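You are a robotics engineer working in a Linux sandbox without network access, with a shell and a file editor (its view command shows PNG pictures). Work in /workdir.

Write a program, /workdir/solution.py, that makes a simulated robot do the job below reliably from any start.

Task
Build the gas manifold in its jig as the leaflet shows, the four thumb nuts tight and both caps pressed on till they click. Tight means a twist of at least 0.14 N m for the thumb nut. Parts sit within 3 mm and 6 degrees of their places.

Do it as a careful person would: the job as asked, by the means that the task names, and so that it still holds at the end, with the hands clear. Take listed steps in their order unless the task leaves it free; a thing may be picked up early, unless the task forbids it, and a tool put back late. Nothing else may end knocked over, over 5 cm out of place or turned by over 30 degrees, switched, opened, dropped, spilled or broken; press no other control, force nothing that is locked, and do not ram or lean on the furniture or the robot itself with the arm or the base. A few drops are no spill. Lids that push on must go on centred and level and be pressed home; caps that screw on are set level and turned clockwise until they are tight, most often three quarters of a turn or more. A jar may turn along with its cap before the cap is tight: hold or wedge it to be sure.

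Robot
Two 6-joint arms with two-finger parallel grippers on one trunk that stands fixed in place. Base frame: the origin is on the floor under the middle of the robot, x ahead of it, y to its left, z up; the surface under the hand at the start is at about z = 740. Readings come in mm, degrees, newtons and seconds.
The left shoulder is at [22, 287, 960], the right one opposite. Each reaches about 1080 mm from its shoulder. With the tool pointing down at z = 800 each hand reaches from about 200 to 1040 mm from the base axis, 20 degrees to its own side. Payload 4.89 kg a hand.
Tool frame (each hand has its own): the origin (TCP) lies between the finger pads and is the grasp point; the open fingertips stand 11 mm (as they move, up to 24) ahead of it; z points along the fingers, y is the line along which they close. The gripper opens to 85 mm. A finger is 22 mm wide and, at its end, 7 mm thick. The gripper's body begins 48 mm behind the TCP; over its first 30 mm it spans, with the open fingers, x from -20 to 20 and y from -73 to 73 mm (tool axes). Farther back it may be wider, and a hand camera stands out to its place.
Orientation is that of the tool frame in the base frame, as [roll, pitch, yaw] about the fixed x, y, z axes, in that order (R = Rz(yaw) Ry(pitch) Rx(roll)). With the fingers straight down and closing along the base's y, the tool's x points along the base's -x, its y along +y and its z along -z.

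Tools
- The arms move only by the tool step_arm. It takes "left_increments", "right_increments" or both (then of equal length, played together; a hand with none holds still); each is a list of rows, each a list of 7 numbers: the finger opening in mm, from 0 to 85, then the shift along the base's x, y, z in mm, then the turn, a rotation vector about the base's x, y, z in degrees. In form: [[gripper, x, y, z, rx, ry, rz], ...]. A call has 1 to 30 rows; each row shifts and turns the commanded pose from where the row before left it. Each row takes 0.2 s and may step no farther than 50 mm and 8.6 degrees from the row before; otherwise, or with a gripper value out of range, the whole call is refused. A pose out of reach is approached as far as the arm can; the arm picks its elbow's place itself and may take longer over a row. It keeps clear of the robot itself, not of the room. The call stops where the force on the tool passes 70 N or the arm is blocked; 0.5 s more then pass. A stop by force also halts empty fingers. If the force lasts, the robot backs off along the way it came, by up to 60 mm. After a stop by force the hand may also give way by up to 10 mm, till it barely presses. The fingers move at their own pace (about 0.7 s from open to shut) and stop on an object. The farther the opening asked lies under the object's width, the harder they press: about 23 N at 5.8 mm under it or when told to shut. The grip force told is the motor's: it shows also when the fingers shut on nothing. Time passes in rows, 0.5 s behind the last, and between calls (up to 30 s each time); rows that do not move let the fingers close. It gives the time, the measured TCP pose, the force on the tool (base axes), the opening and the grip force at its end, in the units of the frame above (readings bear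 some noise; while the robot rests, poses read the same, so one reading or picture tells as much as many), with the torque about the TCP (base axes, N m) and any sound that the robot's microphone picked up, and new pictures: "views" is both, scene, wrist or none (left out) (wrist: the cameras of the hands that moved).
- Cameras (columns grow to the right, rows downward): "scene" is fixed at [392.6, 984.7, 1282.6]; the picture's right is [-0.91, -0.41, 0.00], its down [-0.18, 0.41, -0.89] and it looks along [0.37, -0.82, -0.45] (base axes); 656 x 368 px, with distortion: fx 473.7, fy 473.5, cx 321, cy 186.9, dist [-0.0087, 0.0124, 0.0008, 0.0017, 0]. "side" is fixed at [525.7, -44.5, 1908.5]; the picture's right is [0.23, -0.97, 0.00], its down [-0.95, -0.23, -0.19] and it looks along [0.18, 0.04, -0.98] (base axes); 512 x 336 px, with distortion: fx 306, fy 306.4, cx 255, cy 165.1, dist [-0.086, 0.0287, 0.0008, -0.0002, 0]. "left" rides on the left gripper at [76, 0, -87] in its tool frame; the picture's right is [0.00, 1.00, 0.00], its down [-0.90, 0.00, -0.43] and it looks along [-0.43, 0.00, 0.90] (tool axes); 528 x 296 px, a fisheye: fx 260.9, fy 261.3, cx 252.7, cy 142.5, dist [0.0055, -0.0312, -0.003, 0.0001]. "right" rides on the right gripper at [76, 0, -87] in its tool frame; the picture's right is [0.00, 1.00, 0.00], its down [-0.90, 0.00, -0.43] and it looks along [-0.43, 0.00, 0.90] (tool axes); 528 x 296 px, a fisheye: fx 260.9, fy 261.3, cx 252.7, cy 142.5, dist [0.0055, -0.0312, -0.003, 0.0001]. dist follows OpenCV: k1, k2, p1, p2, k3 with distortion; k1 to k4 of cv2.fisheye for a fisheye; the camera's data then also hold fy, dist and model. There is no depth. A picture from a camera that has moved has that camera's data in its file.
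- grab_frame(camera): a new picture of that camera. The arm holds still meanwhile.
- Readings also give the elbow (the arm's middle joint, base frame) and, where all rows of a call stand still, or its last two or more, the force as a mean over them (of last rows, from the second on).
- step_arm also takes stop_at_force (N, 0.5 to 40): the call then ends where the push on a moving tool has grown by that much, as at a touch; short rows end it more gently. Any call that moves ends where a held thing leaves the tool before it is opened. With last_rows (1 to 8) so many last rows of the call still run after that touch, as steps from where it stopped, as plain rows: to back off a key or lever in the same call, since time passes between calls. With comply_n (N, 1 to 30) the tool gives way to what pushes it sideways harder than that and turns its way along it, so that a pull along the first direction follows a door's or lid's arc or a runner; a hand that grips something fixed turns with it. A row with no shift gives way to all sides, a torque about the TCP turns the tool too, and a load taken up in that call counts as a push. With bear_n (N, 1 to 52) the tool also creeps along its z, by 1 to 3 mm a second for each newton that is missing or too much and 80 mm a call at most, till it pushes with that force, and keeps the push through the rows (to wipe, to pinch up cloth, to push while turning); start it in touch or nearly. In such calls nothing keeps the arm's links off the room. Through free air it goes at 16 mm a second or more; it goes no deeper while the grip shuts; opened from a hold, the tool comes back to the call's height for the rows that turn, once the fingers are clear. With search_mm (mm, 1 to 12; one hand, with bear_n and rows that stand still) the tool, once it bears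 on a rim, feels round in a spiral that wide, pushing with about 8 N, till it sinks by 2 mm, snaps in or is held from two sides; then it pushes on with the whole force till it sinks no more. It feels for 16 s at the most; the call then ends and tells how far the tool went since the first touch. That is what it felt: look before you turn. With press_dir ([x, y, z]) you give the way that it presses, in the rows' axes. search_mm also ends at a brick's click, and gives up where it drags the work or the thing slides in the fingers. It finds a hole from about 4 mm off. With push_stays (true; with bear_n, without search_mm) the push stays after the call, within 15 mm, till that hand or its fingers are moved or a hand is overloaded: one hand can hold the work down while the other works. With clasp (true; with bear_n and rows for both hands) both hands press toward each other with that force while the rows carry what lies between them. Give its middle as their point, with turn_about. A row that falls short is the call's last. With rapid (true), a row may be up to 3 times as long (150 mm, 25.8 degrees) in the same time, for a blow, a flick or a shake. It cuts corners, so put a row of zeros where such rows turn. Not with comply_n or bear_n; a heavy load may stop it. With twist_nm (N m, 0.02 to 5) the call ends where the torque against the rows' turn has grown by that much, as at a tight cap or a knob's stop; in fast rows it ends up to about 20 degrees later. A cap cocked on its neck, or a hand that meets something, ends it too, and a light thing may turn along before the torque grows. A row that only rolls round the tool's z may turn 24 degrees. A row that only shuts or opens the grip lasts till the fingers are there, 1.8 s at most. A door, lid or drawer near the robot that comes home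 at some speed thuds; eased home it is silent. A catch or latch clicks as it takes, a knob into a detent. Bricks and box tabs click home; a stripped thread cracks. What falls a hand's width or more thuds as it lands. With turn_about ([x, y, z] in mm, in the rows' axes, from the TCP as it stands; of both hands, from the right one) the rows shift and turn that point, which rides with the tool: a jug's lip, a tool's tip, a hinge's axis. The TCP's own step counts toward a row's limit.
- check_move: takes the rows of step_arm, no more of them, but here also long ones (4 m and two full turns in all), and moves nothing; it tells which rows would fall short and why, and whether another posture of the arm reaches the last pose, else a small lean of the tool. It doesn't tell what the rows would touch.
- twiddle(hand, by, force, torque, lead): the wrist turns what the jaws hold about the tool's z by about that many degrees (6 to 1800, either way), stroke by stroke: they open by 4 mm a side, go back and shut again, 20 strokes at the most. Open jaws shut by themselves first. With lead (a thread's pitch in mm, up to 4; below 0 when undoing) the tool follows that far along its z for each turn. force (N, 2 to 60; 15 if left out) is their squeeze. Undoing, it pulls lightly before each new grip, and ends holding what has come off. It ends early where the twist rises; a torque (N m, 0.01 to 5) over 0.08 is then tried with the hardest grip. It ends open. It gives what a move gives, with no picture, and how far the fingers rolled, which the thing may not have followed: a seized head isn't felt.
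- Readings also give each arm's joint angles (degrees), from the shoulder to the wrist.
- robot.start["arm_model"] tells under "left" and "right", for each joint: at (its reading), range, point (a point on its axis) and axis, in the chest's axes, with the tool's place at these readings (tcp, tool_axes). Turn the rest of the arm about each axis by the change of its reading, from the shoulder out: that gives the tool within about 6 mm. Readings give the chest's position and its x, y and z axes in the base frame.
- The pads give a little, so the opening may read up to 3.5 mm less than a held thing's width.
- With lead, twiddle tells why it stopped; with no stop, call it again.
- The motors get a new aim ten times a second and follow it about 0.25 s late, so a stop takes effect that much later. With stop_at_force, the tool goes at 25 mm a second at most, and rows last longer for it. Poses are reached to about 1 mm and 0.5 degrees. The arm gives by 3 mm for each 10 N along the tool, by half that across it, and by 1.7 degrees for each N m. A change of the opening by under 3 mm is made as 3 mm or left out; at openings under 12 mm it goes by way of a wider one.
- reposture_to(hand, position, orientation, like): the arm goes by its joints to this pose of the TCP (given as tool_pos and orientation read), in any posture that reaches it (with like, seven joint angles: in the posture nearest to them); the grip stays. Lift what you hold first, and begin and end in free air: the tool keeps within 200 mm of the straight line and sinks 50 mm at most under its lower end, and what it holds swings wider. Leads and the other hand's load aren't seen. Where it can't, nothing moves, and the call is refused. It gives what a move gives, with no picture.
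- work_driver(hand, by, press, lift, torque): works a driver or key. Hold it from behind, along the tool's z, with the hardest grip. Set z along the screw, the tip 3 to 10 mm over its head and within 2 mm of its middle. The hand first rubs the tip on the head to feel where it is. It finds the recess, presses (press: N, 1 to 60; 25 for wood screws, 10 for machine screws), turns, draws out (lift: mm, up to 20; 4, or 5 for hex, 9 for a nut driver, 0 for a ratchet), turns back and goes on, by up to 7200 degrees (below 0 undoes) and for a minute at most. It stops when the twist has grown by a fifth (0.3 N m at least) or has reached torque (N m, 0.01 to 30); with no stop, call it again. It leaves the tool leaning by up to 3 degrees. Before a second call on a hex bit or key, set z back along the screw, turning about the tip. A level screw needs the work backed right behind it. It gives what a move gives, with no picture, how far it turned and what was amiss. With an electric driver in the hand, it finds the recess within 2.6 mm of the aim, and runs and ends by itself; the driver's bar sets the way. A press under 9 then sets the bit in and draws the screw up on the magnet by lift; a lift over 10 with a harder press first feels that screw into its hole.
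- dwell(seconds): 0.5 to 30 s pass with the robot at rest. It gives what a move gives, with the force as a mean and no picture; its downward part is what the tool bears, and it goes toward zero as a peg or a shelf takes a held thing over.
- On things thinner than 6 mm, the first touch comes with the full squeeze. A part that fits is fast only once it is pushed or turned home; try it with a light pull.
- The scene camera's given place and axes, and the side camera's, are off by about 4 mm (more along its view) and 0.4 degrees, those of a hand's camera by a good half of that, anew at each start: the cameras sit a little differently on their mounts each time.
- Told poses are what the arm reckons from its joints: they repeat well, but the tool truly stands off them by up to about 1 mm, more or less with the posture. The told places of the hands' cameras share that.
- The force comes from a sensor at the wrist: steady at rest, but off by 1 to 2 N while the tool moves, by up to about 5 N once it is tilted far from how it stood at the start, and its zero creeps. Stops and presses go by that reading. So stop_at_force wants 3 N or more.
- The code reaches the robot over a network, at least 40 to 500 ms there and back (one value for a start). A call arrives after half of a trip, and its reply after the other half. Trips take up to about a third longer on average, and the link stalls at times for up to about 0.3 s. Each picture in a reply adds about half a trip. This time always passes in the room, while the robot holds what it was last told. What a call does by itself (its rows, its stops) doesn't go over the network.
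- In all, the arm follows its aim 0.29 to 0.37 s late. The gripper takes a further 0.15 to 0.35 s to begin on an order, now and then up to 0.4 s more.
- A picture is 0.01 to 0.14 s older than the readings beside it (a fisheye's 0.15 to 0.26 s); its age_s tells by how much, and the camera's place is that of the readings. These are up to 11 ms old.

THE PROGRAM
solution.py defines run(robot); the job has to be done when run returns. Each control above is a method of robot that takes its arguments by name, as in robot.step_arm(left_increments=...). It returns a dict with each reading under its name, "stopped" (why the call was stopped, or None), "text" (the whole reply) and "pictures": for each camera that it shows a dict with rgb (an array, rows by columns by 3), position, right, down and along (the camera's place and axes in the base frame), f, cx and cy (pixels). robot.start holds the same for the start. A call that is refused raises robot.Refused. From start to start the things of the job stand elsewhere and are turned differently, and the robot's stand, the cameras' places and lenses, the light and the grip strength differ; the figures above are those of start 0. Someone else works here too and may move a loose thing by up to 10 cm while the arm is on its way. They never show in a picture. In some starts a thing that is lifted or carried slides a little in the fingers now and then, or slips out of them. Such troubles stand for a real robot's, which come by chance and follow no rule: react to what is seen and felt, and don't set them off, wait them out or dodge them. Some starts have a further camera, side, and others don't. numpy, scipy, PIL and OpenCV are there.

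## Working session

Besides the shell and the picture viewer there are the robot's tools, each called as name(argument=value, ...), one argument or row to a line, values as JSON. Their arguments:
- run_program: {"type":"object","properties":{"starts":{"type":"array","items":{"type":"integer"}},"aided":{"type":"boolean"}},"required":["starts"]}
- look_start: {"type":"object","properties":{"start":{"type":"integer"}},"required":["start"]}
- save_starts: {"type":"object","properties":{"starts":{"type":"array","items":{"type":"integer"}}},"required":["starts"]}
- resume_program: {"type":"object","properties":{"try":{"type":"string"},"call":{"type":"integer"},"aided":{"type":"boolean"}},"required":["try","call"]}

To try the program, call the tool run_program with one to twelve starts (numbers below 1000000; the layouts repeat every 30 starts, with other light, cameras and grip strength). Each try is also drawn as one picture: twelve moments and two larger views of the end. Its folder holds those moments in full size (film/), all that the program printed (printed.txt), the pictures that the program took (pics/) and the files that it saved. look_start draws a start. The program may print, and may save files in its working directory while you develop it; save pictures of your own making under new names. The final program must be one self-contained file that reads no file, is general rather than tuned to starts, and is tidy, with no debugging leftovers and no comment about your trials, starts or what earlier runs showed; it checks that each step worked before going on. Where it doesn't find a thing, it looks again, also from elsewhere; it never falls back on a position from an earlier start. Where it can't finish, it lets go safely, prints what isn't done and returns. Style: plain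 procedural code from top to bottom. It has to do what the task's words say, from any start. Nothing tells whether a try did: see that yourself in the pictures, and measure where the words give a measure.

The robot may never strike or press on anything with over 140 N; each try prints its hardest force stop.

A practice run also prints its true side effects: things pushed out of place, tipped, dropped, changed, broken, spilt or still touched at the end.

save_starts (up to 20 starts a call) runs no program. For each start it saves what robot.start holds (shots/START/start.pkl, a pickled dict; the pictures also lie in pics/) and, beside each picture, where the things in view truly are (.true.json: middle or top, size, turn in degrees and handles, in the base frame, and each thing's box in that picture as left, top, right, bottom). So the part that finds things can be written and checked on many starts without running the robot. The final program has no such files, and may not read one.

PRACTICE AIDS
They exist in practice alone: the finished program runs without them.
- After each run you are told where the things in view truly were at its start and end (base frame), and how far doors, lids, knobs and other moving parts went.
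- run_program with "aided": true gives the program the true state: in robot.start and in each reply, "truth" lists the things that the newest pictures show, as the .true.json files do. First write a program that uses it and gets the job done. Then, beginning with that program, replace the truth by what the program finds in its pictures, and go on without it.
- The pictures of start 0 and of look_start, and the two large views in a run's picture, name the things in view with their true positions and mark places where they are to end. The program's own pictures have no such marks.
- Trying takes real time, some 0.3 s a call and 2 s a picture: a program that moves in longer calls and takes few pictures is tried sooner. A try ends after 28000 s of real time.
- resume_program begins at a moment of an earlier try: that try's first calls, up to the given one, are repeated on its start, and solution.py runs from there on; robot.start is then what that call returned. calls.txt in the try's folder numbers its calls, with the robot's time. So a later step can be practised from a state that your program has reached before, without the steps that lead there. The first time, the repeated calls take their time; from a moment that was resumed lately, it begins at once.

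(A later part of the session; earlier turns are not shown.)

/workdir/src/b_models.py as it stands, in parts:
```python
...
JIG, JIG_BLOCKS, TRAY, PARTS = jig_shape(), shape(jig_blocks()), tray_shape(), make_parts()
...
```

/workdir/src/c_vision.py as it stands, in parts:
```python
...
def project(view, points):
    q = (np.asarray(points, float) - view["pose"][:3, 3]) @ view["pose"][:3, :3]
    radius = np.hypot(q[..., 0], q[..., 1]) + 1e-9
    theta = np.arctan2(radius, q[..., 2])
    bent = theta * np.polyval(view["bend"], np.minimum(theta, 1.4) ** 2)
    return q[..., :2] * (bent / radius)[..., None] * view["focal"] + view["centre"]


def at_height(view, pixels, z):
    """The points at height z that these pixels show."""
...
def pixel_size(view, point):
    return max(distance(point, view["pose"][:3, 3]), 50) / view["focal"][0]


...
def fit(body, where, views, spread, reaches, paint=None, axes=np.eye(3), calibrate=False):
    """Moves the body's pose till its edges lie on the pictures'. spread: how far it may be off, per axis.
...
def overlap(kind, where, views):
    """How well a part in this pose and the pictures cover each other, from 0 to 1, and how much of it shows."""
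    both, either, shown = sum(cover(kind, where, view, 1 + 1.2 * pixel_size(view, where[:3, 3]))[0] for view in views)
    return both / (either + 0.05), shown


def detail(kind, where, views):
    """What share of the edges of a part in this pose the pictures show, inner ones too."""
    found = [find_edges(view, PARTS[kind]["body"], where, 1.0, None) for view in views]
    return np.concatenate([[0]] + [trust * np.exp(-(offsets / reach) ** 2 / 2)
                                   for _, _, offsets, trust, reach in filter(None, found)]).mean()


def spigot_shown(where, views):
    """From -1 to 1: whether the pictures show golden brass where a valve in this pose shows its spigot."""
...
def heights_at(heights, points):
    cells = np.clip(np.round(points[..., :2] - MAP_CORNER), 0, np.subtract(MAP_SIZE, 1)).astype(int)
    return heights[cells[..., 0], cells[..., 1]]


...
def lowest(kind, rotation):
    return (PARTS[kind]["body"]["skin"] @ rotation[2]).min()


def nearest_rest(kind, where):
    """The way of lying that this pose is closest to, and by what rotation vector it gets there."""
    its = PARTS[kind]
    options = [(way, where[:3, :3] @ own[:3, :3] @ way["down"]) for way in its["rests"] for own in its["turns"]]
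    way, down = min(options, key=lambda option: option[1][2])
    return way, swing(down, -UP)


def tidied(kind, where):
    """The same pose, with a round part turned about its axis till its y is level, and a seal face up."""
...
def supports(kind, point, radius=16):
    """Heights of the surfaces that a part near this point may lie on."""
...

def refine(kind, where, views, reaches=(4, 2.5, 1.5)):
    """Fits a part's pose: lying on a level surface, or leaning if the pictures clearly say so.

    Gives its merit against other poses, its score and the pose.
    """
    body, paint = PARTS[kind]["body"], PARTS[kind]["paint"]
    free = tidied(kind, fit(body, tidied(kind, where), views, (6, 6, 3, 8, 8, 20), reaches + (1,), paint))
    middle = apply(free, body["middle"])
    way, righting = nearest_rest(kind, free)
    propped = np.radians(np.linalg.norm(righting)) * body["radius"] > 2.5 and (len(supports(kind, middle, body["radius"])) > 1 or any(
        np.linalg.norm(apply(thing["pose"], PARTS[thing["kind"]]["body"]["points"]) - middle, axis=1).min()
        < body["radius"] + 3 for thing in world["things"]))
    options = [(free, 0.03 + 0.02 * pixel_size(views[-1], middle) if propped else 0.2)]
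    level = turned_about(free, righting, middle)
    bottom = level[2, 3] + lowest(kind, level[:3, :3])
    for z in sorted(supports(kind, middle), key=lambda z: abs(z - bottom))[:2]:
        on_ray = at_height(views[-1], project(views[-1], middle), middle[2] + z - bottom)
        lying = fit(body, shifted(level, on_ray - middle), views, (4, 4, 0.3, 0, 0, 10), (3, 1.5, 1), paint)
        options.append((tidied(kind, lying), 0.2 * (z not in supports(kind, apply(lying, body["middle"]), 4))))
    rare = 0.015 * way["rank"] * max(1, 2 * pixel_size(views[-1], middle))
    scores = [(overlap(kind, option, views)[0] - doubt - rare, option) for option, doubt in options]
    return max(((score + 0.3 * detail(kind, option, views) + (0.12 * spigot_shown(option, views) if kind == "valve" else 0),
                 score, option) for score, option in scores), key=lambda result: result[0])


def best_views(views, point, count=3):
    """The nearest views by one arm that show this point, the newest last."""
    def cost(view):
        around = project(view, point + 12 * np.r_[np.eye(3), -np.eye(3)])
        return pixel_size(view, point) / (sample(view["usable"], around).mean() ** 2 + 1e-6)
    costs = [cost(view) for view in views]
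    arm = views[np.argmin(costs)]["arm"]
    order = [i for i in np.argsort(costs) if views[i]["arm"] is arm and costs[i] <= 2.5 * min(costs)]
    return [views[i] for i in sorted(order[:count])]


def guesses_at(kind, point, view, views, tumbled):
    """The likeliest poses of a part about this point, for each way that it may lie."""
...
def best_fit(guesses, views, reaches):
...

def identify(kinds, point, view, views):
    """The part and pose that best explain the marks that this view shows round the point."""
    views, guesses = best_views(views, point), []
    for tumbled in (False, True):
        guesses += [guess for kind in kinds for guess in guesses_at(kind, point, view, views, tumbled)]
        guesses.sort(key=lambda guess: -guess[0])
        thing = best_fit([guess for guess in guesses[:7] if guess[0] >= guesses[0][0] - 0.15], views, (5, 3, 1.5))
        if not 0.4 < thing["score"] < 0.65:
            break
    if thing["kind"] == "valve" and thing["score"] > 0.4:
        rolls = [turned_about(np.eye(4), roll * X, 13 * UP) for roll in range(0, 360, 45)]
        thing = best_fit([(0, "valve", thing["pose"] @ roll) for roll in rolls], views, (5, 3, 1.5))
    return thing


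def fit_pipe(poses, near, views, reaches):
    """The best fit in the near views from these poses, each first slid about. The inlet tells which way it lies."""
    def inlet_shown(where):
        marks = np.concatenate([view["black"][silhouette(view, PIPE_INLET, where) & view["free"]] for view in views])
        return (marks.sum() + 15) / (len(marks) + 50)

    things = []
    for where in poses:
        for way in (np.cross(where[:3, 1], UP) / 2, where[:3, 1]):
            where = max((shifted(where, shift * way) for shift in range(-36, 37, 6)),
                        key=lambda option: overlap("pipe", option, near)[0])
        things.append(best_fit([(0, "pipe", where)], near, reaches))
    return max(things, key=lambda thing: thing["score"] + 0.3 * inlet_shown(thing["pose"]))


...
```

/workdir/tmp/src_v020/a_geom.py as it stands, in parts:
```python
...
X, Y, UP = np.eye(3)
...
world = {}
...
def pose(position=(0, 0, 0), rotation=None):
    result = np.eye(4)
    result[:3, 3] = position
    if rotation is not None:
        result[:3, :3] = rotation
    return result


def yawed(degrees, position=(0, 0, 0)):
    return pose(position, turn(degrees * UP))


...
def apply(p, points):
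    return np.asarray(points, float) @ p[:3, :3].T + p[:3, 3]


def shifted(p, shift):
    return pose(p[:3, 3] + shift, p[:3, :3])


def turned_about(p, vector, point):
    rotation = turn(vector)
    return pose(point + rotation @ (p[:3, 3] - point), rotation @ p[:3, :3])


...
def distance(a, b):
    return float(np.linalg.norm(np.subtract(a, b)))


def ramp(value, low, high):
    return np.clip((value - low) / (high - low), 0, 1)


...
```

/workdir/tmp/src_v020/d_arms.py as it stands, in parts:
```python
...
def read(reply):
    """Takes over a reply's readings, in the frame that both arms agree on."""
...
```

View /workdir/tmp/b.png

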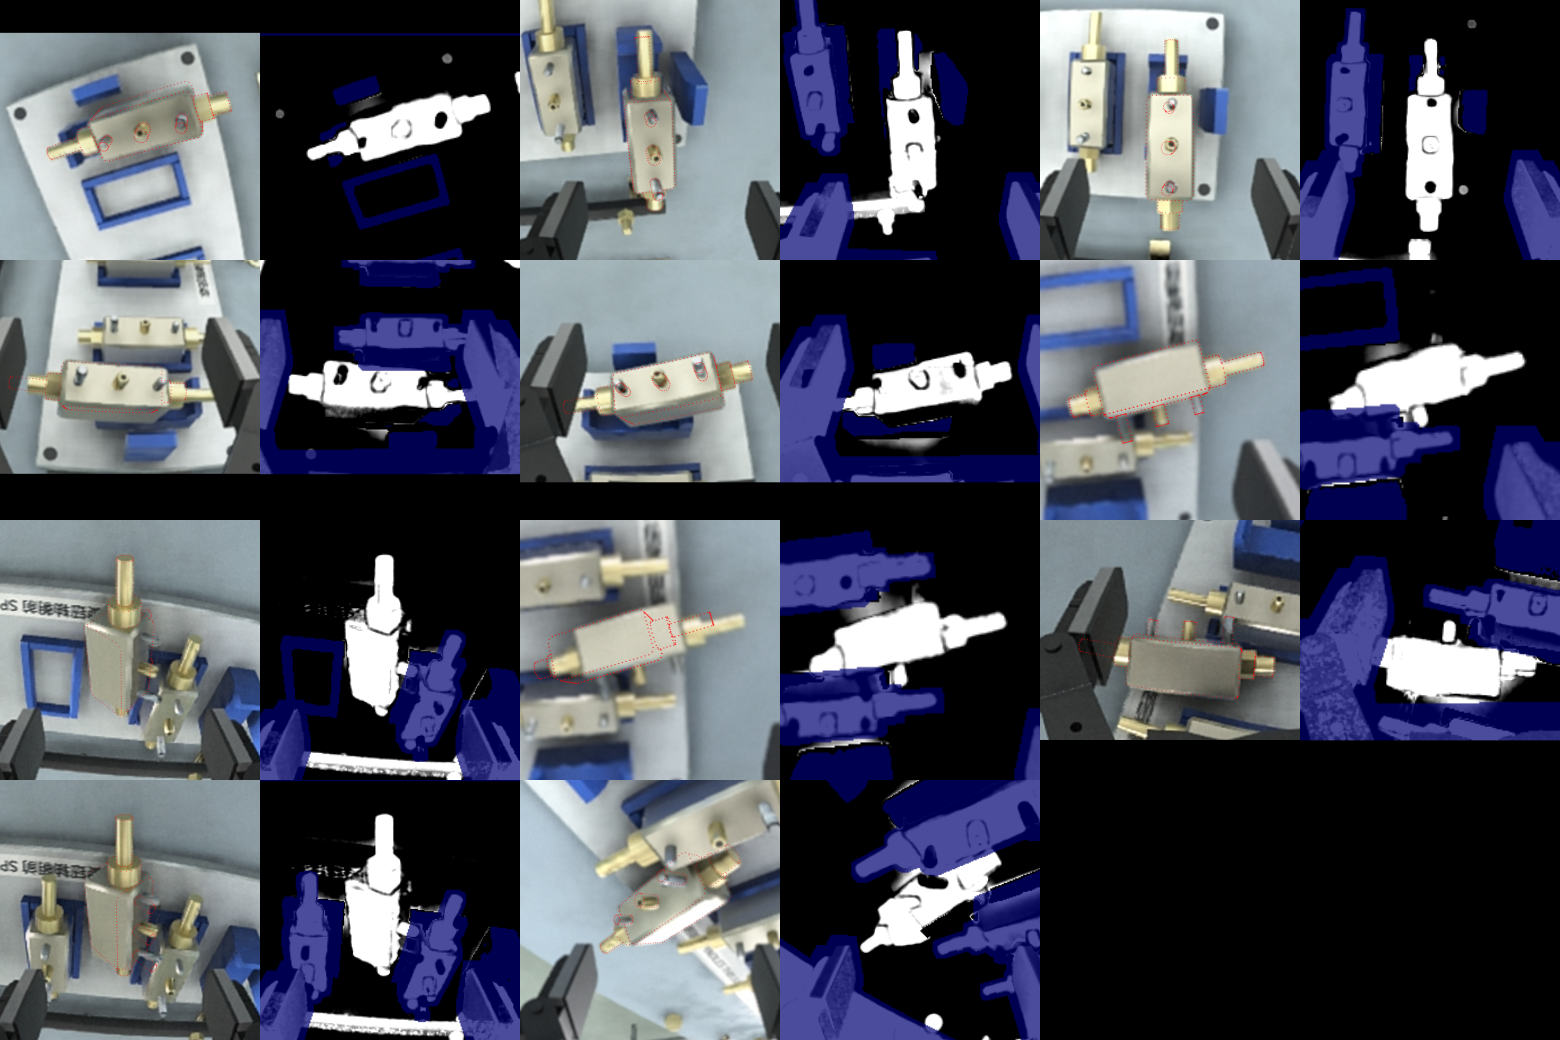

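```bash
cd /workdir; python - <<'E'
p='src/c_vision.py'; s=open(p).read()
old=s[s.index("def refine("):s.index("def best_views(")]
new='''def leaning_doubt(kind, where, lean, view):
    """How unlikely it is that a part lies so: it must clearly lean, on something, and not sink into a fixture."""
    body = PARTS[kind]["body"]
    middle, points = apply(where, body["middle"]), apply(where, body["points"])
    propped = len(supports(kind, middle, body["radius"])) > 1 or any(
        np.linalg.norm(apply(thing["pose"], PARTS[thing["kind"]]["body"]["points"]) - middle, axis=1).min()
        < body["radius"] + 3 for thing in world["things"])
    if not propped or np.radians(lean) * body["radius"] < 2.5:
        return 0.2
    floor = np.min([heights_at(world["fixed"], points + shift) for shift in (3 * X, -3 * X, 3 * Y, -3 * Y)], 0)
    return 0.02 + 0.0004 * lean + 0.02 * pixel_size(view, middle) + 0.1 * ramp((floor - points[:, 2]).max(), 2, 8)


def refine(kind, where, views, reaches=(4, 2.5, 1.5)):
    """Fits a part's pose: lying on a level surface, or leaning if the pictures clearly say so.

    Gives its merit against other poses, its score and the pose.
    """
    body, paint = PARTS[kind]["body"], PARTS[kind]["paint"]
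    free = tidied(kind, fit(body, tidied(kind, where), views, (6, 6, 5, 8, 8, 20), reaches + (1,), paint))
    middle = apply(free, body["middle"])
    way, righting = nearest_rest(kind, free)
    options = [(free, leaning_doubt(kind, free, np.linalg.norm(righting), views[-1]))]
    level = turned_about(free, righting, middle)
    bottom = level[2, 3] + lowest(kind, level[:3, :3])
    for z in sorted(supports(kind, middle), key=lambda z: abs(z - bottom))[:2]:
        on_ray = at_height(views[-1], project(views[-1], middle), middle[2] + z - bottom)
        lying = fit(body, shifted(level, on_ray - middle), views, (4, 4, 0.3, 0, 0, 10), (3, 1.5, 1), paint)
        options.append((tidied(kind, lying), 0.2 * (z not in supports(kind, apply(lying, body["middle"]), 4))))
    rare, results = 0.015 * way["rank"] * max(1, 2 * pixel_size(views[-1], middle)), []
    for option, doubt in options:
        score = overlap(kind, option, views)[0] - doubt - rare
        spigot = spigot_shown(option, views) if kind == "valve" else 0
        results.append((score + 0.3 * detail(kind, option, views) + 0.12 * spigot, score, option))
    return max(results, key=lambda result: result[0])


'''
s=s.replace(old,new)
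old=s[s.index("def identify(kinds"):s.index("def fit_pipe(")]
new='''def identify(kinds, point, view, views):
    """The part and pose that best explain the marks that this view shows round the point."""
    views, guesses, lost = best_views(views, point), [], world["lost"]
    if lost and lost["kind"] in kinds and distance(lost["pose"][:2, 3], point[:2]) < 40:
        guesses.append((overlap(lost["kind"], lost["pose"], views)[0], lost["kind"], lost["pose"]))
    for tumbled in (False, True):
        guesses += [guess for kind in kinds for guess in guesses_at(kind, point, view, views, tumbled)]
        guesses.sort(key=lambda guess: -guess[0])
        thing = best_fit([guess for guess in guesses[:7] if guess[0] >= guesses[0][0] - 0.15], views, (5, 3, 1.5))
        if not 0.4 < thing["score"] < 0.65:
            break
    if thing["kind"] == "valve" and thing["score"] > 0.4:
        look_alikes = [yawed(yaw) @ turned_about(np.eye(4), roll * X, 13 * UP)
                       for yaw in (0, 180) for roll in range(0, 360, 45)]
        thing = best_fit([(0, "valve", thing["pose"] @ other) for other in look_alikes], views, (5, 3, 1.5))
    return thing


'''
s=s.replace(old,new)
open(p,'w').write(s)
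E
cd tmp; export OMP_NUM_THREADS=1; python q12.py 0 2 4 5 > o1.txt & OUT=b.png python q12.py 1 3 6 7 8 > o2.txt; wait; cat o1.txt o2.txt
```

```text
0 25,26,27 valve s0.62 err [-0.1 -0.1 -0.6] tilt 92 true 91 ok 9.5s
0 28,29 valve s0.71 err [-0.3 -1.   0. ] tilt 94 true 91 ok 2.7s
0 30,31 valve s0.69 err [-0.7 -1.8  0.7] tilt 93 true 92 ok 2.7s
0 32,33 valve s0.67 err [-0.5 -0.8  4.6] tilt 96 true 92 BAD 3.3s
0 34,35 valve s0.68 err [-0.6 -2.5  1.6] tilt 95 true 92 ok 3.1s
2 30,31,32 valve s0.72 err [-70.6 -41.2  -5.5] tilt 0 true 90 BAD 2.2s
2 45,46 valve s0.74 err [0.3 0.3 1.8] tilt 90 true 90 ok 1.8s
2 47,48 valve s0.74 err [ 0.8 -0.1  2. ] tilt 90 true 90 ok 1.0s
2 49,50 valve s0.73 err [0.2 0.3 1.9] tilt 90 true 90 ok 1.7s
4 50,51,52 seal s0.37 err [  5.6  -3.9 -22. ] tilt 0 true 136 BAD 0.2s
4 107,108,109 seal s0.73 err [ 0.3 -2.1  3.9] tilt 0 true 136 BAD 0.1s
4 122,123,124 seal s0.75 err [ 0.5 -2.1  3.9] tilt 0 true 136 BAD 0.1s
5 41,42,43 seal s0.81 err [-0.1  0.1  0. ] tilt 0 true 0 ok 0.1s
5 69,70 seal s0.83 err [-1.2  1.2  0. ] tilt 0 true 0 ok 0.1s
5 86,87 seal s0.84 err [-1.1  1.1  0. ] tilt 0 true 0 ok 0.1s
5 103,104 seal s0.85 err [-1.3  0.8  0. ] tilt 0 true 0 ok 0.1s
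11 of 16
1 25,26,27 valve s0.64 err [-0.6 -0.4  1. ] tilt 14 true 13 ok 12.2s
1 75,76 valve s0.65 err [-5.8 -0.1  5. ] tilt 14 true 13 BAD 7.2s
1 77,78 valve s0.72 err [-1.7  0.   3.4] tilt 10 true 13 ok 3.1s
1 79,80 valve s0.64 err [-1.8  2.7  5.3] tilt 7 true 13 BAD 2.6s
1 81,82 valve s0.69 err [-0.3 -0.2  1. ] tilt 16 true 13 ok 2.8s
3 34,35,36 valve s0.58 err [-0.9  0.5 -0.6] tilt 58 true 61 ok 8.3s
3 37,38 valve s0.64 err [-14.2  -3.1  -2.5] tilt 54 true 61 BAD 2.6s
3 47,48,49 valve s0.57 err [-16.3  -3.1  -0.9] tilt 0 true 61 BAD 8.6s
3 50,51 valve s0.75 err [-0.5 -0.4  1.8] tilt 67 true 61 ok 2.4s
3 67,68 valve s0.69 err [-1.6  0.4  0. ] tilt 44 true 61 BAD 2.7s
3 91,92 valve s0.62 err [-0.5  1.7  1.1] tilt 48 true 58 ok 15.5s
6 53,54,55 seal s0.81 err [ 0.9 -1.1  4. ] tilt 0 true 139 BAD 0.1s
6 56,57 seal s0.78 err [-2.1  0.4  4.4] tilt 44 true 139 BAD 0.2s
6 62,63,64 seal s0.86 err [-1.4 -0.   3.9] tilt 0 true 135 BAD 0.1s
6 65,66 seal s0.80 err [-1.5  0.3 -0.9] tilt 90 true 135 BAD 0.2s
6 67,68 seal s0.67 err [-2.4  0.2  1. ] tilt 45 true 135 ok 0.5s
6 69,70 seal s0.54 err [-11.6   1.1   4. ] tilt 0 true 135 BAD 0.4s
7 49,50 seal s0.82 err [-0.1 -0.3  0. ] tilt 0 true 0 ok 0.2s
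8 58,59 seal s0.80 err [-0.  -0.3  0. ] tilt 0 true 0 ok 0.2s
9 of 19
```

```bash
cd /workdir; ls; wc -l src/*.py; cat build.sh; cat src/a_geom.py src/b_models.py
```

```text
build.sh
old
pics
runs
shots
solution.py
src
start0
tmp
  162 src/a_geom.py
  198 src/b_models.py
  609 src/c_vision.py
  208 src/d_arms.py
  171 src/e_plan.py
  387 src/f_job.py
   20 src/y_drop.py
    7 src/y_notight.py
    5 src/y_survey.py
   87 src/z_dev.py
 1854 total
#!/bin/bash
# usage: build.sh [final | extra dev files]
cd /workdir
if [ "$1" = final ]; then cat src/[a-f]_*.py > solution.py; else cat src/[a-f]_*.py src/z_dev.py "$@" > solution.py; fi
python -c "exec(open('solution.py').read())" && wc -l solution.py
"""Builds the gas manifold in its jig.

The hand cameras survey the table and are calibrated on the jig. Then, in the leaflet's
order, each part is found, looked at from close by, gripped, felt into its seat and checked.
Lengths are in mm, angles in degrees, and poses are 4 x 4 matrices in the base frame.
"""
import functools
import itertools
import math
import re

import cv2
import numpy as np
from scipy import ndimage
from scipy.spatial.transform import Rotation

X, Y, UP = np.eye(3)
TABLE = 740.0
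world = {}


# ---------------------------------------------------------------- poses

def turn(vector):
    """Rotation matrix of a rotation vector in degrees."""
    return cv2.Rodrigues(np.radians(np.asarray(vector, float)))[0]


def turn_vector(matrix):
    return Rotation.from_matrix(matrix).as_rotvec(degrees=True)


def pose(position=(0, 0, 0), rotation=None):
    result = np.eye(4)
    result[:3, 3] = position
    if rotation is not None:
        result[:3, :3] = rotation
    return result


def yawed(degrees, position=(0, 0, 0)):
    return pose(position, turn(degrees * UP))


def inverse(p):
    return pose(-p[:3, :3].T @ p[:3, 3], p[:3, :3].T)


def apply(p, points):
    return np.asarray(points, float) @ p[:3, :3].T + p[:3, 3]


def shifted(p, shift):
    return pose(p[:3, 3] + shift, p[:3, :3])


def turned_about(p, vector, point):
    rotation = turn(vector)
    return pose(point + rotation @ (p[:3, 3] - point), rotation @ p[:3, :3])


def unit(v):
    return v / (np.linalg.norm(v, axis=-1, keepdims=True) + 1e-12)


def angle(a, b):
    return np.degrees(np.arccos(np.clip((unit(a) * unit(b)).sum(-1), -1, 1)))


def swing(a, b):
    """The shortest rotation vector that turns direction a into b."""
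    axis = np.cross(a, b)
    return (unit(axis) if axis.any() else X) * angle(a, b)


def distance(a, b):
    return float(np.linalg.norm(np.subtract(a, b)))


def ramp(value, low, high):
    return np.clip((value - low) / (high - low), 0, 1)


# ---------------------------------------------------------------- shapes

def extrude(outline, axis, start, end):
    """A convex solid is a pair of matching polygons."""
    outline = np.array(outline, float)
    return np.array([np.insert(outline, axis, start, 1), np.insert(outline, axis, end, 1)])


def box(x, y, z):
    return extrude([(x[0], y[0]), (x[1], y[0]), (x[1], y[1]), (x[0], y[1])], 2, *z)


def circle(centre, radius, sides=20):
    a = 2 * np.pi * (np.arange(sides) + 0.5) / sides
    return np.array(centre, float) + radius * np.c_[np.cos(a), np.sin(a)]


def rod(axis, centre, start, end, radius, end_radius=None):
    """Cylinder or cone along a coordinate axis."""
    return np.array([np.insert(circle(centre, radius), axis, start, 1),
                     np.insert(circle(centre, end_radius or radius), axis, end, 1)])


def shape(solids, rings=(), spacing=2.0):
    """Face planes and edge samples of convex solids; rings (x, y, z, radius) are marks on top faces."""
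    planes, skins, samples = [], [], []
    for low, high in solids:
        sides = np.arange(len(low))
        after = np.roll(sides, -1)
        normals = unit(np.vstack([np.cross(low[after] - low, high - low),
                                  [np.cross(end[1] - end[0], end[2] - end[1]) for end in (low, high)]]))
        on_face = np.vstack([low, low[0], high[0]])
        normals *= np.sign(((on_face - (low + high).mean(0) / 2) * normals).sum(1))[:, None]
        planes.append(np.c_[normals, (normals * on_face).sum(1)])
        start, end = np.vstack([low, high, low]), np.vstack([low[after], high[after], high])
        face1 = normals[np.tile(sides, 3)]
        face2 = normals[np.r_[0 * sides - 2, 0 * sides - 1, np.roll(sides, 1)]]
        counts = np.maximum(np.round(np.linalg.norm(end - start, axis=1) / spacing), 1).astype(int)
        edge = np.repeat(np.arange(len(counts)), counts)
        share = np.concatenate([(np.arange(count) + 0.5) / count for count in counts])
        points = start[edge] + (end - start)[edge] * share[:, None]
        samples.append(np.c_[points, unit(end - start)[edge], face1[edge], face2[edge]])
        skins.append(np.vstack([low, high, points[counts[edge] * spacing > 60][::3]]))
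    for x, y, z, radius in rings:
        samples += [[[x + radius * u, y + radius * v, z, -v, u, 0, *UP, u, v, 0]] for u, v in circle((0, 0), 1)]
    points, along, face1, face2 = np.split(np.vstack(samples), 4, 1)
    skin = np.vstack(skins)
    return {"planes": planes, "all_planes": np.vstack(planes),
            "first_planes": np.cumsum([0] + [len(p) for p in planes[:-1]]),
            "skin": skin, "skin_cuts": np.cumsum([len(s) for s in skins[:-1]], dtype=int),
            "points": points, "along": along, "face1": face1, "face2": face2,
            "middle": points.mean(0), "radius": np.linalg.norm(skin - points.mean(0), axis=1).max()}


def hidden(body, points, eye):
    """Which points the body hides from the eye (all in the body's frame)."""
    normals, offsets = body["all_planes"][:, :3], body["all_planes"][:, 3] - 0.15
    rate = unit(eye - points) @ normals.T
    rate[np.abs(rate) < 1e-9] = 1e-9
    crossing = (offsets - points @ normals.T) / rate
    enter = np.maximum.reduceat(np.where(rate < 0, crossing, 0), body["first_planes"], 1)
    leave = np.minimum.reduceat(np.where(rate > 0, crossing, 1e6), body["first_planes"], 1)
    return (np.maximum(enter, 0) < leave).any(1)


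def visible_edges(body, eye, outline_only):
    """The edge samples that show from the eye, and the direction that leads off the body at each."""
    towards = unit(eye - body["points"])
    front1, front2 = ((towards * body[face]).sum(1) > 0 for face in ("face1", "face2"))
    sharp = (body["face1"] * body["face2"]).sum(1) < 0.6
    index = np.flatnonzero((front1 != front2) | (front1 & sharp & (not outline_only)))
    points, towards = body["points"][index], towards[index]
    outward = unit(np.cross(towards, body["along"][index]))
    outward *= np.sign((outward * (body["face1"] + body["face2"])[index]).sum(1))[:, None]
    probes = points + 0.4 * outward - 500 * unit(eye - points - 0.4 * outward) if outline_only else points
    shown = ~hidden(body, probes, eye)
    return points[shown], outward[shown]


# ---------------------------------------------------------------- the things of the job

POCKETS = (112.5, 37.5, -37.5, -112.5)
PLATE_TOP, VALVE_TOP, REST_TOP, TRAY_TOP, PEG_SHOULDER = 12.0, 38.0, 33.3, 8.0, 22.0
STUD, TEST_POINT, INLET, TUBE = 19.5, 145.5, -197.0, 17.2
NUT_TOP, THREAD_LENGTH, THREAD_LEAD, TIGHT = 74.85, 4.7, 0.8, 0.2


def jig_blocks():
    """The blue pockets, pipe rests and end stop. The origin lies amid the pockets."""
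    solids = [extrude([(181.4, 12), (191.6, 12), (191.6, 59), (185.2, 59), (181.4, 53.4)], 0, -12, 12)]
    for s in (-1, 1):
        wall = np.array([(0, 12), (6, 12), (6, 19), (1.4, 19), (0, 16.6)]) * (s, 1)
        for y in POCKETS:
            solids += [extrude(wall + (y + s * 12.6, 0), 0, -33.6, 33.6),
                       extrude(wall + (s * 27.6, 0), 1, y - 12.6, y + 12.6)]
        ear = np.array([(22.9, REST_TOP), (29.8, REST_TOP), (29.8, 45), (25.65, 45), (22.9, 40.6)])
        solids.append(box((-29.8, 29.8), (s * 149.2, s * 170.8), (12, REST_TOP)))
        solids += [extrude(ear * (side, 1), 1, s * 149.2, s * 170.8) for side in (-1, 1)]
    return solids


def jig_shape():
    screws = [(x, y, PLATE_TOP + 0.5, 4.35) for x in (-57, 57) for y in (-213.5, 188.5)]
    return shape([box((-65, 65), (-221.5, 196.5), (0, PLATE_TOP))] + jig_blocks(), screws, 3.0)


def tray_shape():
    solids = [box((-49.4, 49.4), (-84.5, 84.5), (0, TRAY_TOP))]
    for y in (-60, -20, 20, 60):
        solids += [rod(2, (-26, y), TRAY_TOP, PEG_SHOULDER, 4.3), rod(2, (-26, y), PEG_SHOULDER, 28, 3),
                   rod(2, (22.4, y), TRAY_TOP, 16, 2)]
    return shape(solids, [(x, y, TRAY_TOP + 0.5, 4.35) for x in (-41, 41) for y in (-76.2, 76.2)], 3.0)


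def valve_shape():
    """The long spindle points along -x."""
    def slab(x, y, z, chamfer):
        corners = [(x - chamfer, -y), (x, chamfer - y), (x, y - chamfer), (x - chamfer, y)]
        return [(s * u, s * v, z) for s in (1, -1) for u, v in corners]
    axis = (0, 16.3)
    return shape([np.array([slab(26.9, 12, 0, 2), slab(26.9, 12, 24, 2)]),
                  np.array([slab(26.9, 12, 24, 2), slab(24.9, 10, 26, 0.8)]),
                  rod(0, axis, -26.9, -36, 7.7), rod(0, axis, -36, -58.3, 3.6),
                  rod(0, axis, 26.9, 34, 6.6), rod(0, axis, 34, 43.2, 5), rod(2, (0, 0), 26, 36, 3.2),
                  rod(2, (-STUD, 0), 26, 35, 2.35), rod(2, (STUD, 0), 26, 40, 2.5)])


def saddle_shape():
    solids = [box((-6, 6), (-9, 9), (21.15, 23))]
    for s in (-1, 1):
        solids += [box((s * 9.05, s * 10.9), (-9, 9), (0, 17.5)), box((s * 10.9, s * 13.5), (-9, 9), (0, 1.85)),
                   extrude([(s * 10.9, 17.5), (s * 6, 23), (s * 5.3, 21.15), (s * 9.05, 16.8)], 1, -9, 9),
                   rod(2, (s * STUD, 0), 0, 1.85, 8.17)]
    return shape(solids)


def pipe_shape():
    """The origin lies between the feet, and the closed end points along +y."""
    def section(a):
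        return [(u, INLET + 13 - (13 + v) * np.sin(a), TUBE + 13 - (13 + v) * np.cos(a)) for u, v in circle((0, 0), 8.2)]
    cuts = np.linspace(INLET + 13, 172, 10)
    solids = [rod(1, (0, TUBE), start, end, 8.2) for start, end in zip(cuts, cuts[1:])]
    solids += [np.array([section(a), section(a + np.pi / 6)]) for a in np.arange(3) * np.pi / 6]
    solids += [box((-22, 22), (y - 7.5, y + 7.5), (0, 2)) for y in (-160, 160)]
    return shape(solids + [rod(1, (0, TUBE), 172, 181, 8.8), rod(2, (0, INLET), TUBE + 13, 45, 8.2),
                           rod(2, (0, INLET), 45, 66.5, 10), rod(2, (0, TEST_POINT), 22, 29, 7),
                           rod(2, (0, TEST_POINT), 29, 41.5, 4.2)], spacing=3.0)


def fingertip(opening):
    """How far the fingertips stand ahead of the TCP."""
    return float(np.interp(opening, [0, 20, 30, 40, 60, 85], [23.8, 24.1, 23.3, 22.1, 18.7, 10.5]))


@functools.lru_cache(None)
def gripper(opening):
    """Shapes of the fingers, of their links and of the bulk of the hand, in the tool frame."""
    y, z = opening / 2, fingertip(opening)
    knuckle = np.interp(opening, [0, 40, 85], [62, 67, 72]), np.interp(opening, [0, 40, 85], [-62, -72, -90])
    fingers, links = [], []
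    for s in (-1, 1):
        fingers += [box((-11, 11), (s * y, s * (y + 7)), (z - 38, z)),
                    box((-9, 9), (s * (y + 7), s * (y + 12.5)), (z - 38, z - 5))]
        follower = [(y - 1, z - 38), (y + 13, z - 38), (y + 34, z - 45), (y + 36, z - 56), (y - 1, z - 56)]
        coupler = [(y + 34, z - 45), knuckle, (knuckle[0] - 14, knuckle[1]), (y + 22, z - 52)]
        inner = [(y - 1, z - 46), (y + 14, z - 46), (24, -80), (5, -80)]
        links += [extrude(np.array(outline) * (s, 1), 0, -half, half)
                  for outline, half in ((follower, 14), (coupler, 12), (inner, 19.5))]
    links.append(box((-15, 15), (-25, 25), (-70, -48)))
    bulk = [box((-20, 20), (-40, 40), (-100, -66)), rod(2, (0, 0), -200, -100, 40),
            box((-55, -29), (-19, 19), (-120, -80)),
            extrude([(64, -94), (89, -82), (100, -105), (38, -126), (38, -114)], 1, -14, 14)]
    return {"tips": shape(fingers, spacing=3.5)["points"], "in_view": shape(fingers + links, spacing=50.0),
            "bulk": shape(links + bulk, spacing=12.0)["points"]}


def pinches(centre, width, closing, tilts, holds, roll=0, firm=True):
    """Grips that close along an axis of the part and come from above it, or tilted about that axis.

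    A hold tells how far the pads reach past the centre, how far they stand aside, and its cost.
    The part may turn in a grip that isn't firm, so that one is no good for seating it.
    """
    grips = []
    for tilt in tilts:
        rolled = turn(roll * np.cross(closing, UP))
        z = rolled @ turn(tilt * closing) @ -UP
        for y in (rolled @ closing, rolled @ -closing):
            x = np.cross(y, z)
            for depth, aside, cost in holds:
                tcp = centre + (depth - fingertip(width)) * z + aside * x
                grips.append({"tool": pose(tcp, np.c_[x, y, z]), "width": width, "cost": cost,
                              "centre": np.array(centre, float), "firm": firm})
    return grips


def rest(down, rank, leans=((0, 0, 0),)):
    """A way to lie. Rank counts the regrips back to upright; let go at one of the leans, it falls this way."""
    return {"down": unit(np.array(down, float)), "rank": rank, "leans": leans}


def grip_table(grips, symmetry):
    return {"grips": grips, "symmetry": symmetry, "turns": np.array([yawed(a) for a in range(0, 360, symmetry)]),
            **{key + "s": np.array([grip[key] for grip in grips]) for key in ("tool", "width", "cost", "firm")}}


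def part(body, paint, symmetry, rests, grips, entry, drop, push):
    """entry: height over the seat where it meets its guides; drop: how far it may fall home; push: newtons."""
    return dict(grip_table(grips, symmetry), body=body, paint=paint, rests=rests, entry=entry, drop=drop, push=push)


def cap_part(paint, radius, height, entry):
    body = shape([rod(2, (0, 0), 0, height - 1, radius), rod(2, (0, 0), height - 1, height, radius, radius - 1)])
    grips = pinches((0, 0, height - 7), 2 * radius, Y, (0, 8, 16, 24, 32, 45), [(4, 0, 0), (0, 0, 1)])
    grips += pinches((0, 0, height / 2), 2 * radius, Y, (45, 57, 68, 112, 123, 135),
                     [(3, 0, 2), (1, 0, 2.5), (-2, 0, 4)], firm=False)
    return part(body, paint, 15, [rest(-UP, 0, [0 * Y, 22 * Y, -22 * Y]), rest(X, 1), rest(UP, 2)], grips, entry, 0, 26)


def make_parts():
    corners = [(2, 7, 2), (2, -7, 2)]
    valve = pinches((0, 0, 17), 24, Y, (0, 10, -10, 20, -20, 30, -30, 40, -40), [(6, 0, 0), (1, 0, 1)])
    seal = pinches((0, 0, 2), 14, Y, (0, 8, 16, 24, 32), [(3.2, 0, 0), (3, 6, 0.8), (3, -6, 0.8), (1.2, 0, 3)])
    seal += pinches((0, 0, 2), 14, Y, (60, 75, 90, 105, 120), [(2, 0, 2)] + corners, firm=False)
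    saddle = pinches((0, 0, 17), 18, Y, (0, 10, 20, 30, 40, 48), [(2, 0, 0), (-1, 0, 1)])
    saddle += pinches((0, 0, 12), 18, Y, (55, 70, 85, 100, 115, 130, 145, 180), [(3, 0, 1)] + corners)
    nut = pinches((0, 0, 30), 22, Y, (0, 20, 28, 35, 42, 50), [(4, 0, 0), (1.5, 0, 1)] + corners)
    nut += pinches((0, 0, 30), 22, Y, (62, 77, 95, 112, 125, 137), [(4, 0, 3), (2, 7, 3.5), (2, -7, 3.5)])
    nut += pinches((0, 0, 17.5), 35, Y, (0,), [(0, 0, 4), (0, 7, 4), (0, -7, 4), (-2, 9, 5), (-2, -9, 5)], 90)
    nut += pinches((0, 0, 9), 11, Y, (105, 125, 145), [(2, 0, 1), (2, 7, 2), (2, -7, 2)])
    pipe = []
    for side in (-1, 1):
        for tilt in side * np.array([66, 78, 90]):
            beside_studs = np.array([0, 2 * side, 28]) + turn(tilt * X) @ (11 * side * Y)
            valve += pinches(beside_studs, 44, X, (tilt,), [(0, 0, 3)], firm=False)
        saddle += pinches((0, 2.5 * side, 13), 21.8, X, side * np.array([8, 22, 34, 45, 56, 66]),
                          [(2, 0, 3), (0, 0, 3.5)])
        saddle += pinches((0, 0, 14), 21.8, X, side * np.array([56, 68, 80]), [(2, 0, 3), (0, 0, 3.5)], firm=False)
    for roll in (0, 10, -10, 20, -20, 30, -30, 70, -70):
        pipe += pinches((0, -12, TUBE), 17, X, (0, 12, -12, 24, -24), [(8, 0, 0), (4, 0, 1)], roll)
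    return {
        "valve": part(valve_shape(), "brass", 360,
                      [rest(-UP, 0, [0 * X, 22 * X, -22 * X]), rest(Y, 1), rest(-Y, 1)], valve, 7, 2, 10),
        "seal": part(shape([rod(2, (0, 0), 0, 4, 7)]), "red", 15,
                     [rest(-UP, 0, [0 * Y, 30 * Y, -30 * Y, 45 * Y, -45 * Y]), rest(X, 1)], seal, 10, 4, 6),
        "pipe": part(pipe_shape(), "black", 360,
                     [rest(-UP, 0, [0 * Y, 40 * Y, -40 * Y]), rest((65, 0, 12), 1), rest((-65, 0, 12), 1)],
                     pipe, 19, 1, 12),
        "saddle": part(saddle_shape(), "brass", 180,
                       [rest(-UP, 0, [0 * Y, 20 * Y, 40 * Y, 25 * X, -25 * X]), rest(Y, 1),
                        rest((0.7, 0, 0.72), 1), rest(UP, 2)],
                       saddle, 18, 7.5, 8),
        "nut": part(shape([rod(2, (0, 0), 0, 25, 5.5), rod(2, (0, 0), 25, 35, 11)]), "brass", 15,
                    [rest((25, 0, -5.5), 0, [0 * Y, 20 * Y]), rest(X, 1, ()), rest(UP, 1), rest(-UP, 1)],
                    nut, 7.5, 0, 6),
        "test point cap": cap_part("green", 7.45, 17, 10.5),
        "inlet cap": cap_part("yellow", 13.4, 18, 13),
    }


def make_seats():
    """Where the parts go in the jig's frame, in the leaflet's order. A nut's seat is the top of its thread."""
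    places = [("valve", (0, y, PLATE_TOP)) for y in POCKETS] + [("seal", (0, y, VALVE_TOP)) for y in POCKETS]
    places += [("pipe", (0, 0, REST_TOP))] + [("saddle", (0, y, VALVE_TOP)) for y in POCKETS]
    places += [("nut", (STUD, y, NUT_TOP + THREAD_LENGTH - 35)) for y in POCKETS]
    places += [("test point cap", (0, TEST_POINT, 64.5)), ("inlet cap", (0, INLET, 87))]
    return [{"kind": kind, "place": np.array(place, float), "thing": None, "searches": 0, "looks": 0, "done": False}
            for kind, place in places]


JIG, JIG_BLOCKS, TRAY, PARTS = jig_shape(), shape(jig_blocks()), tray_shape(), make_parts()
LEAFLET = shape([extrude([(0, 0), (190, 0), (150, 260)], 1, -210, 210)], spacing=8.0)
TRAY_SEALS = shape([rod(2, (-26, y), PEG_SHOULDER, PEG_SHOULDER + 4, 6) for y in (-60, -20, 20, 60)])
VALVE_BLOCK = shape([box((-27, 27), (-12, 12), (0, 26))], spacing=50.0)
PIPE_INLET = shape([rod(2, (0, INLET), TUBE, 66.5, 8)])
PROBE = grip_table([grip for tilt in (0, 3, 6) for grip in pinches((0, 0, 0), 0, Y, (tilt,), [(-0.19 * tilt, 0, tilt)])], 30)
TWIST = grip_table([grip for tilt in (0, 1.5, 3) for grip in pinches((0, 0, 30), 22, Y, (tilt,), [(3.5, 0, tilt)])], 30)
```

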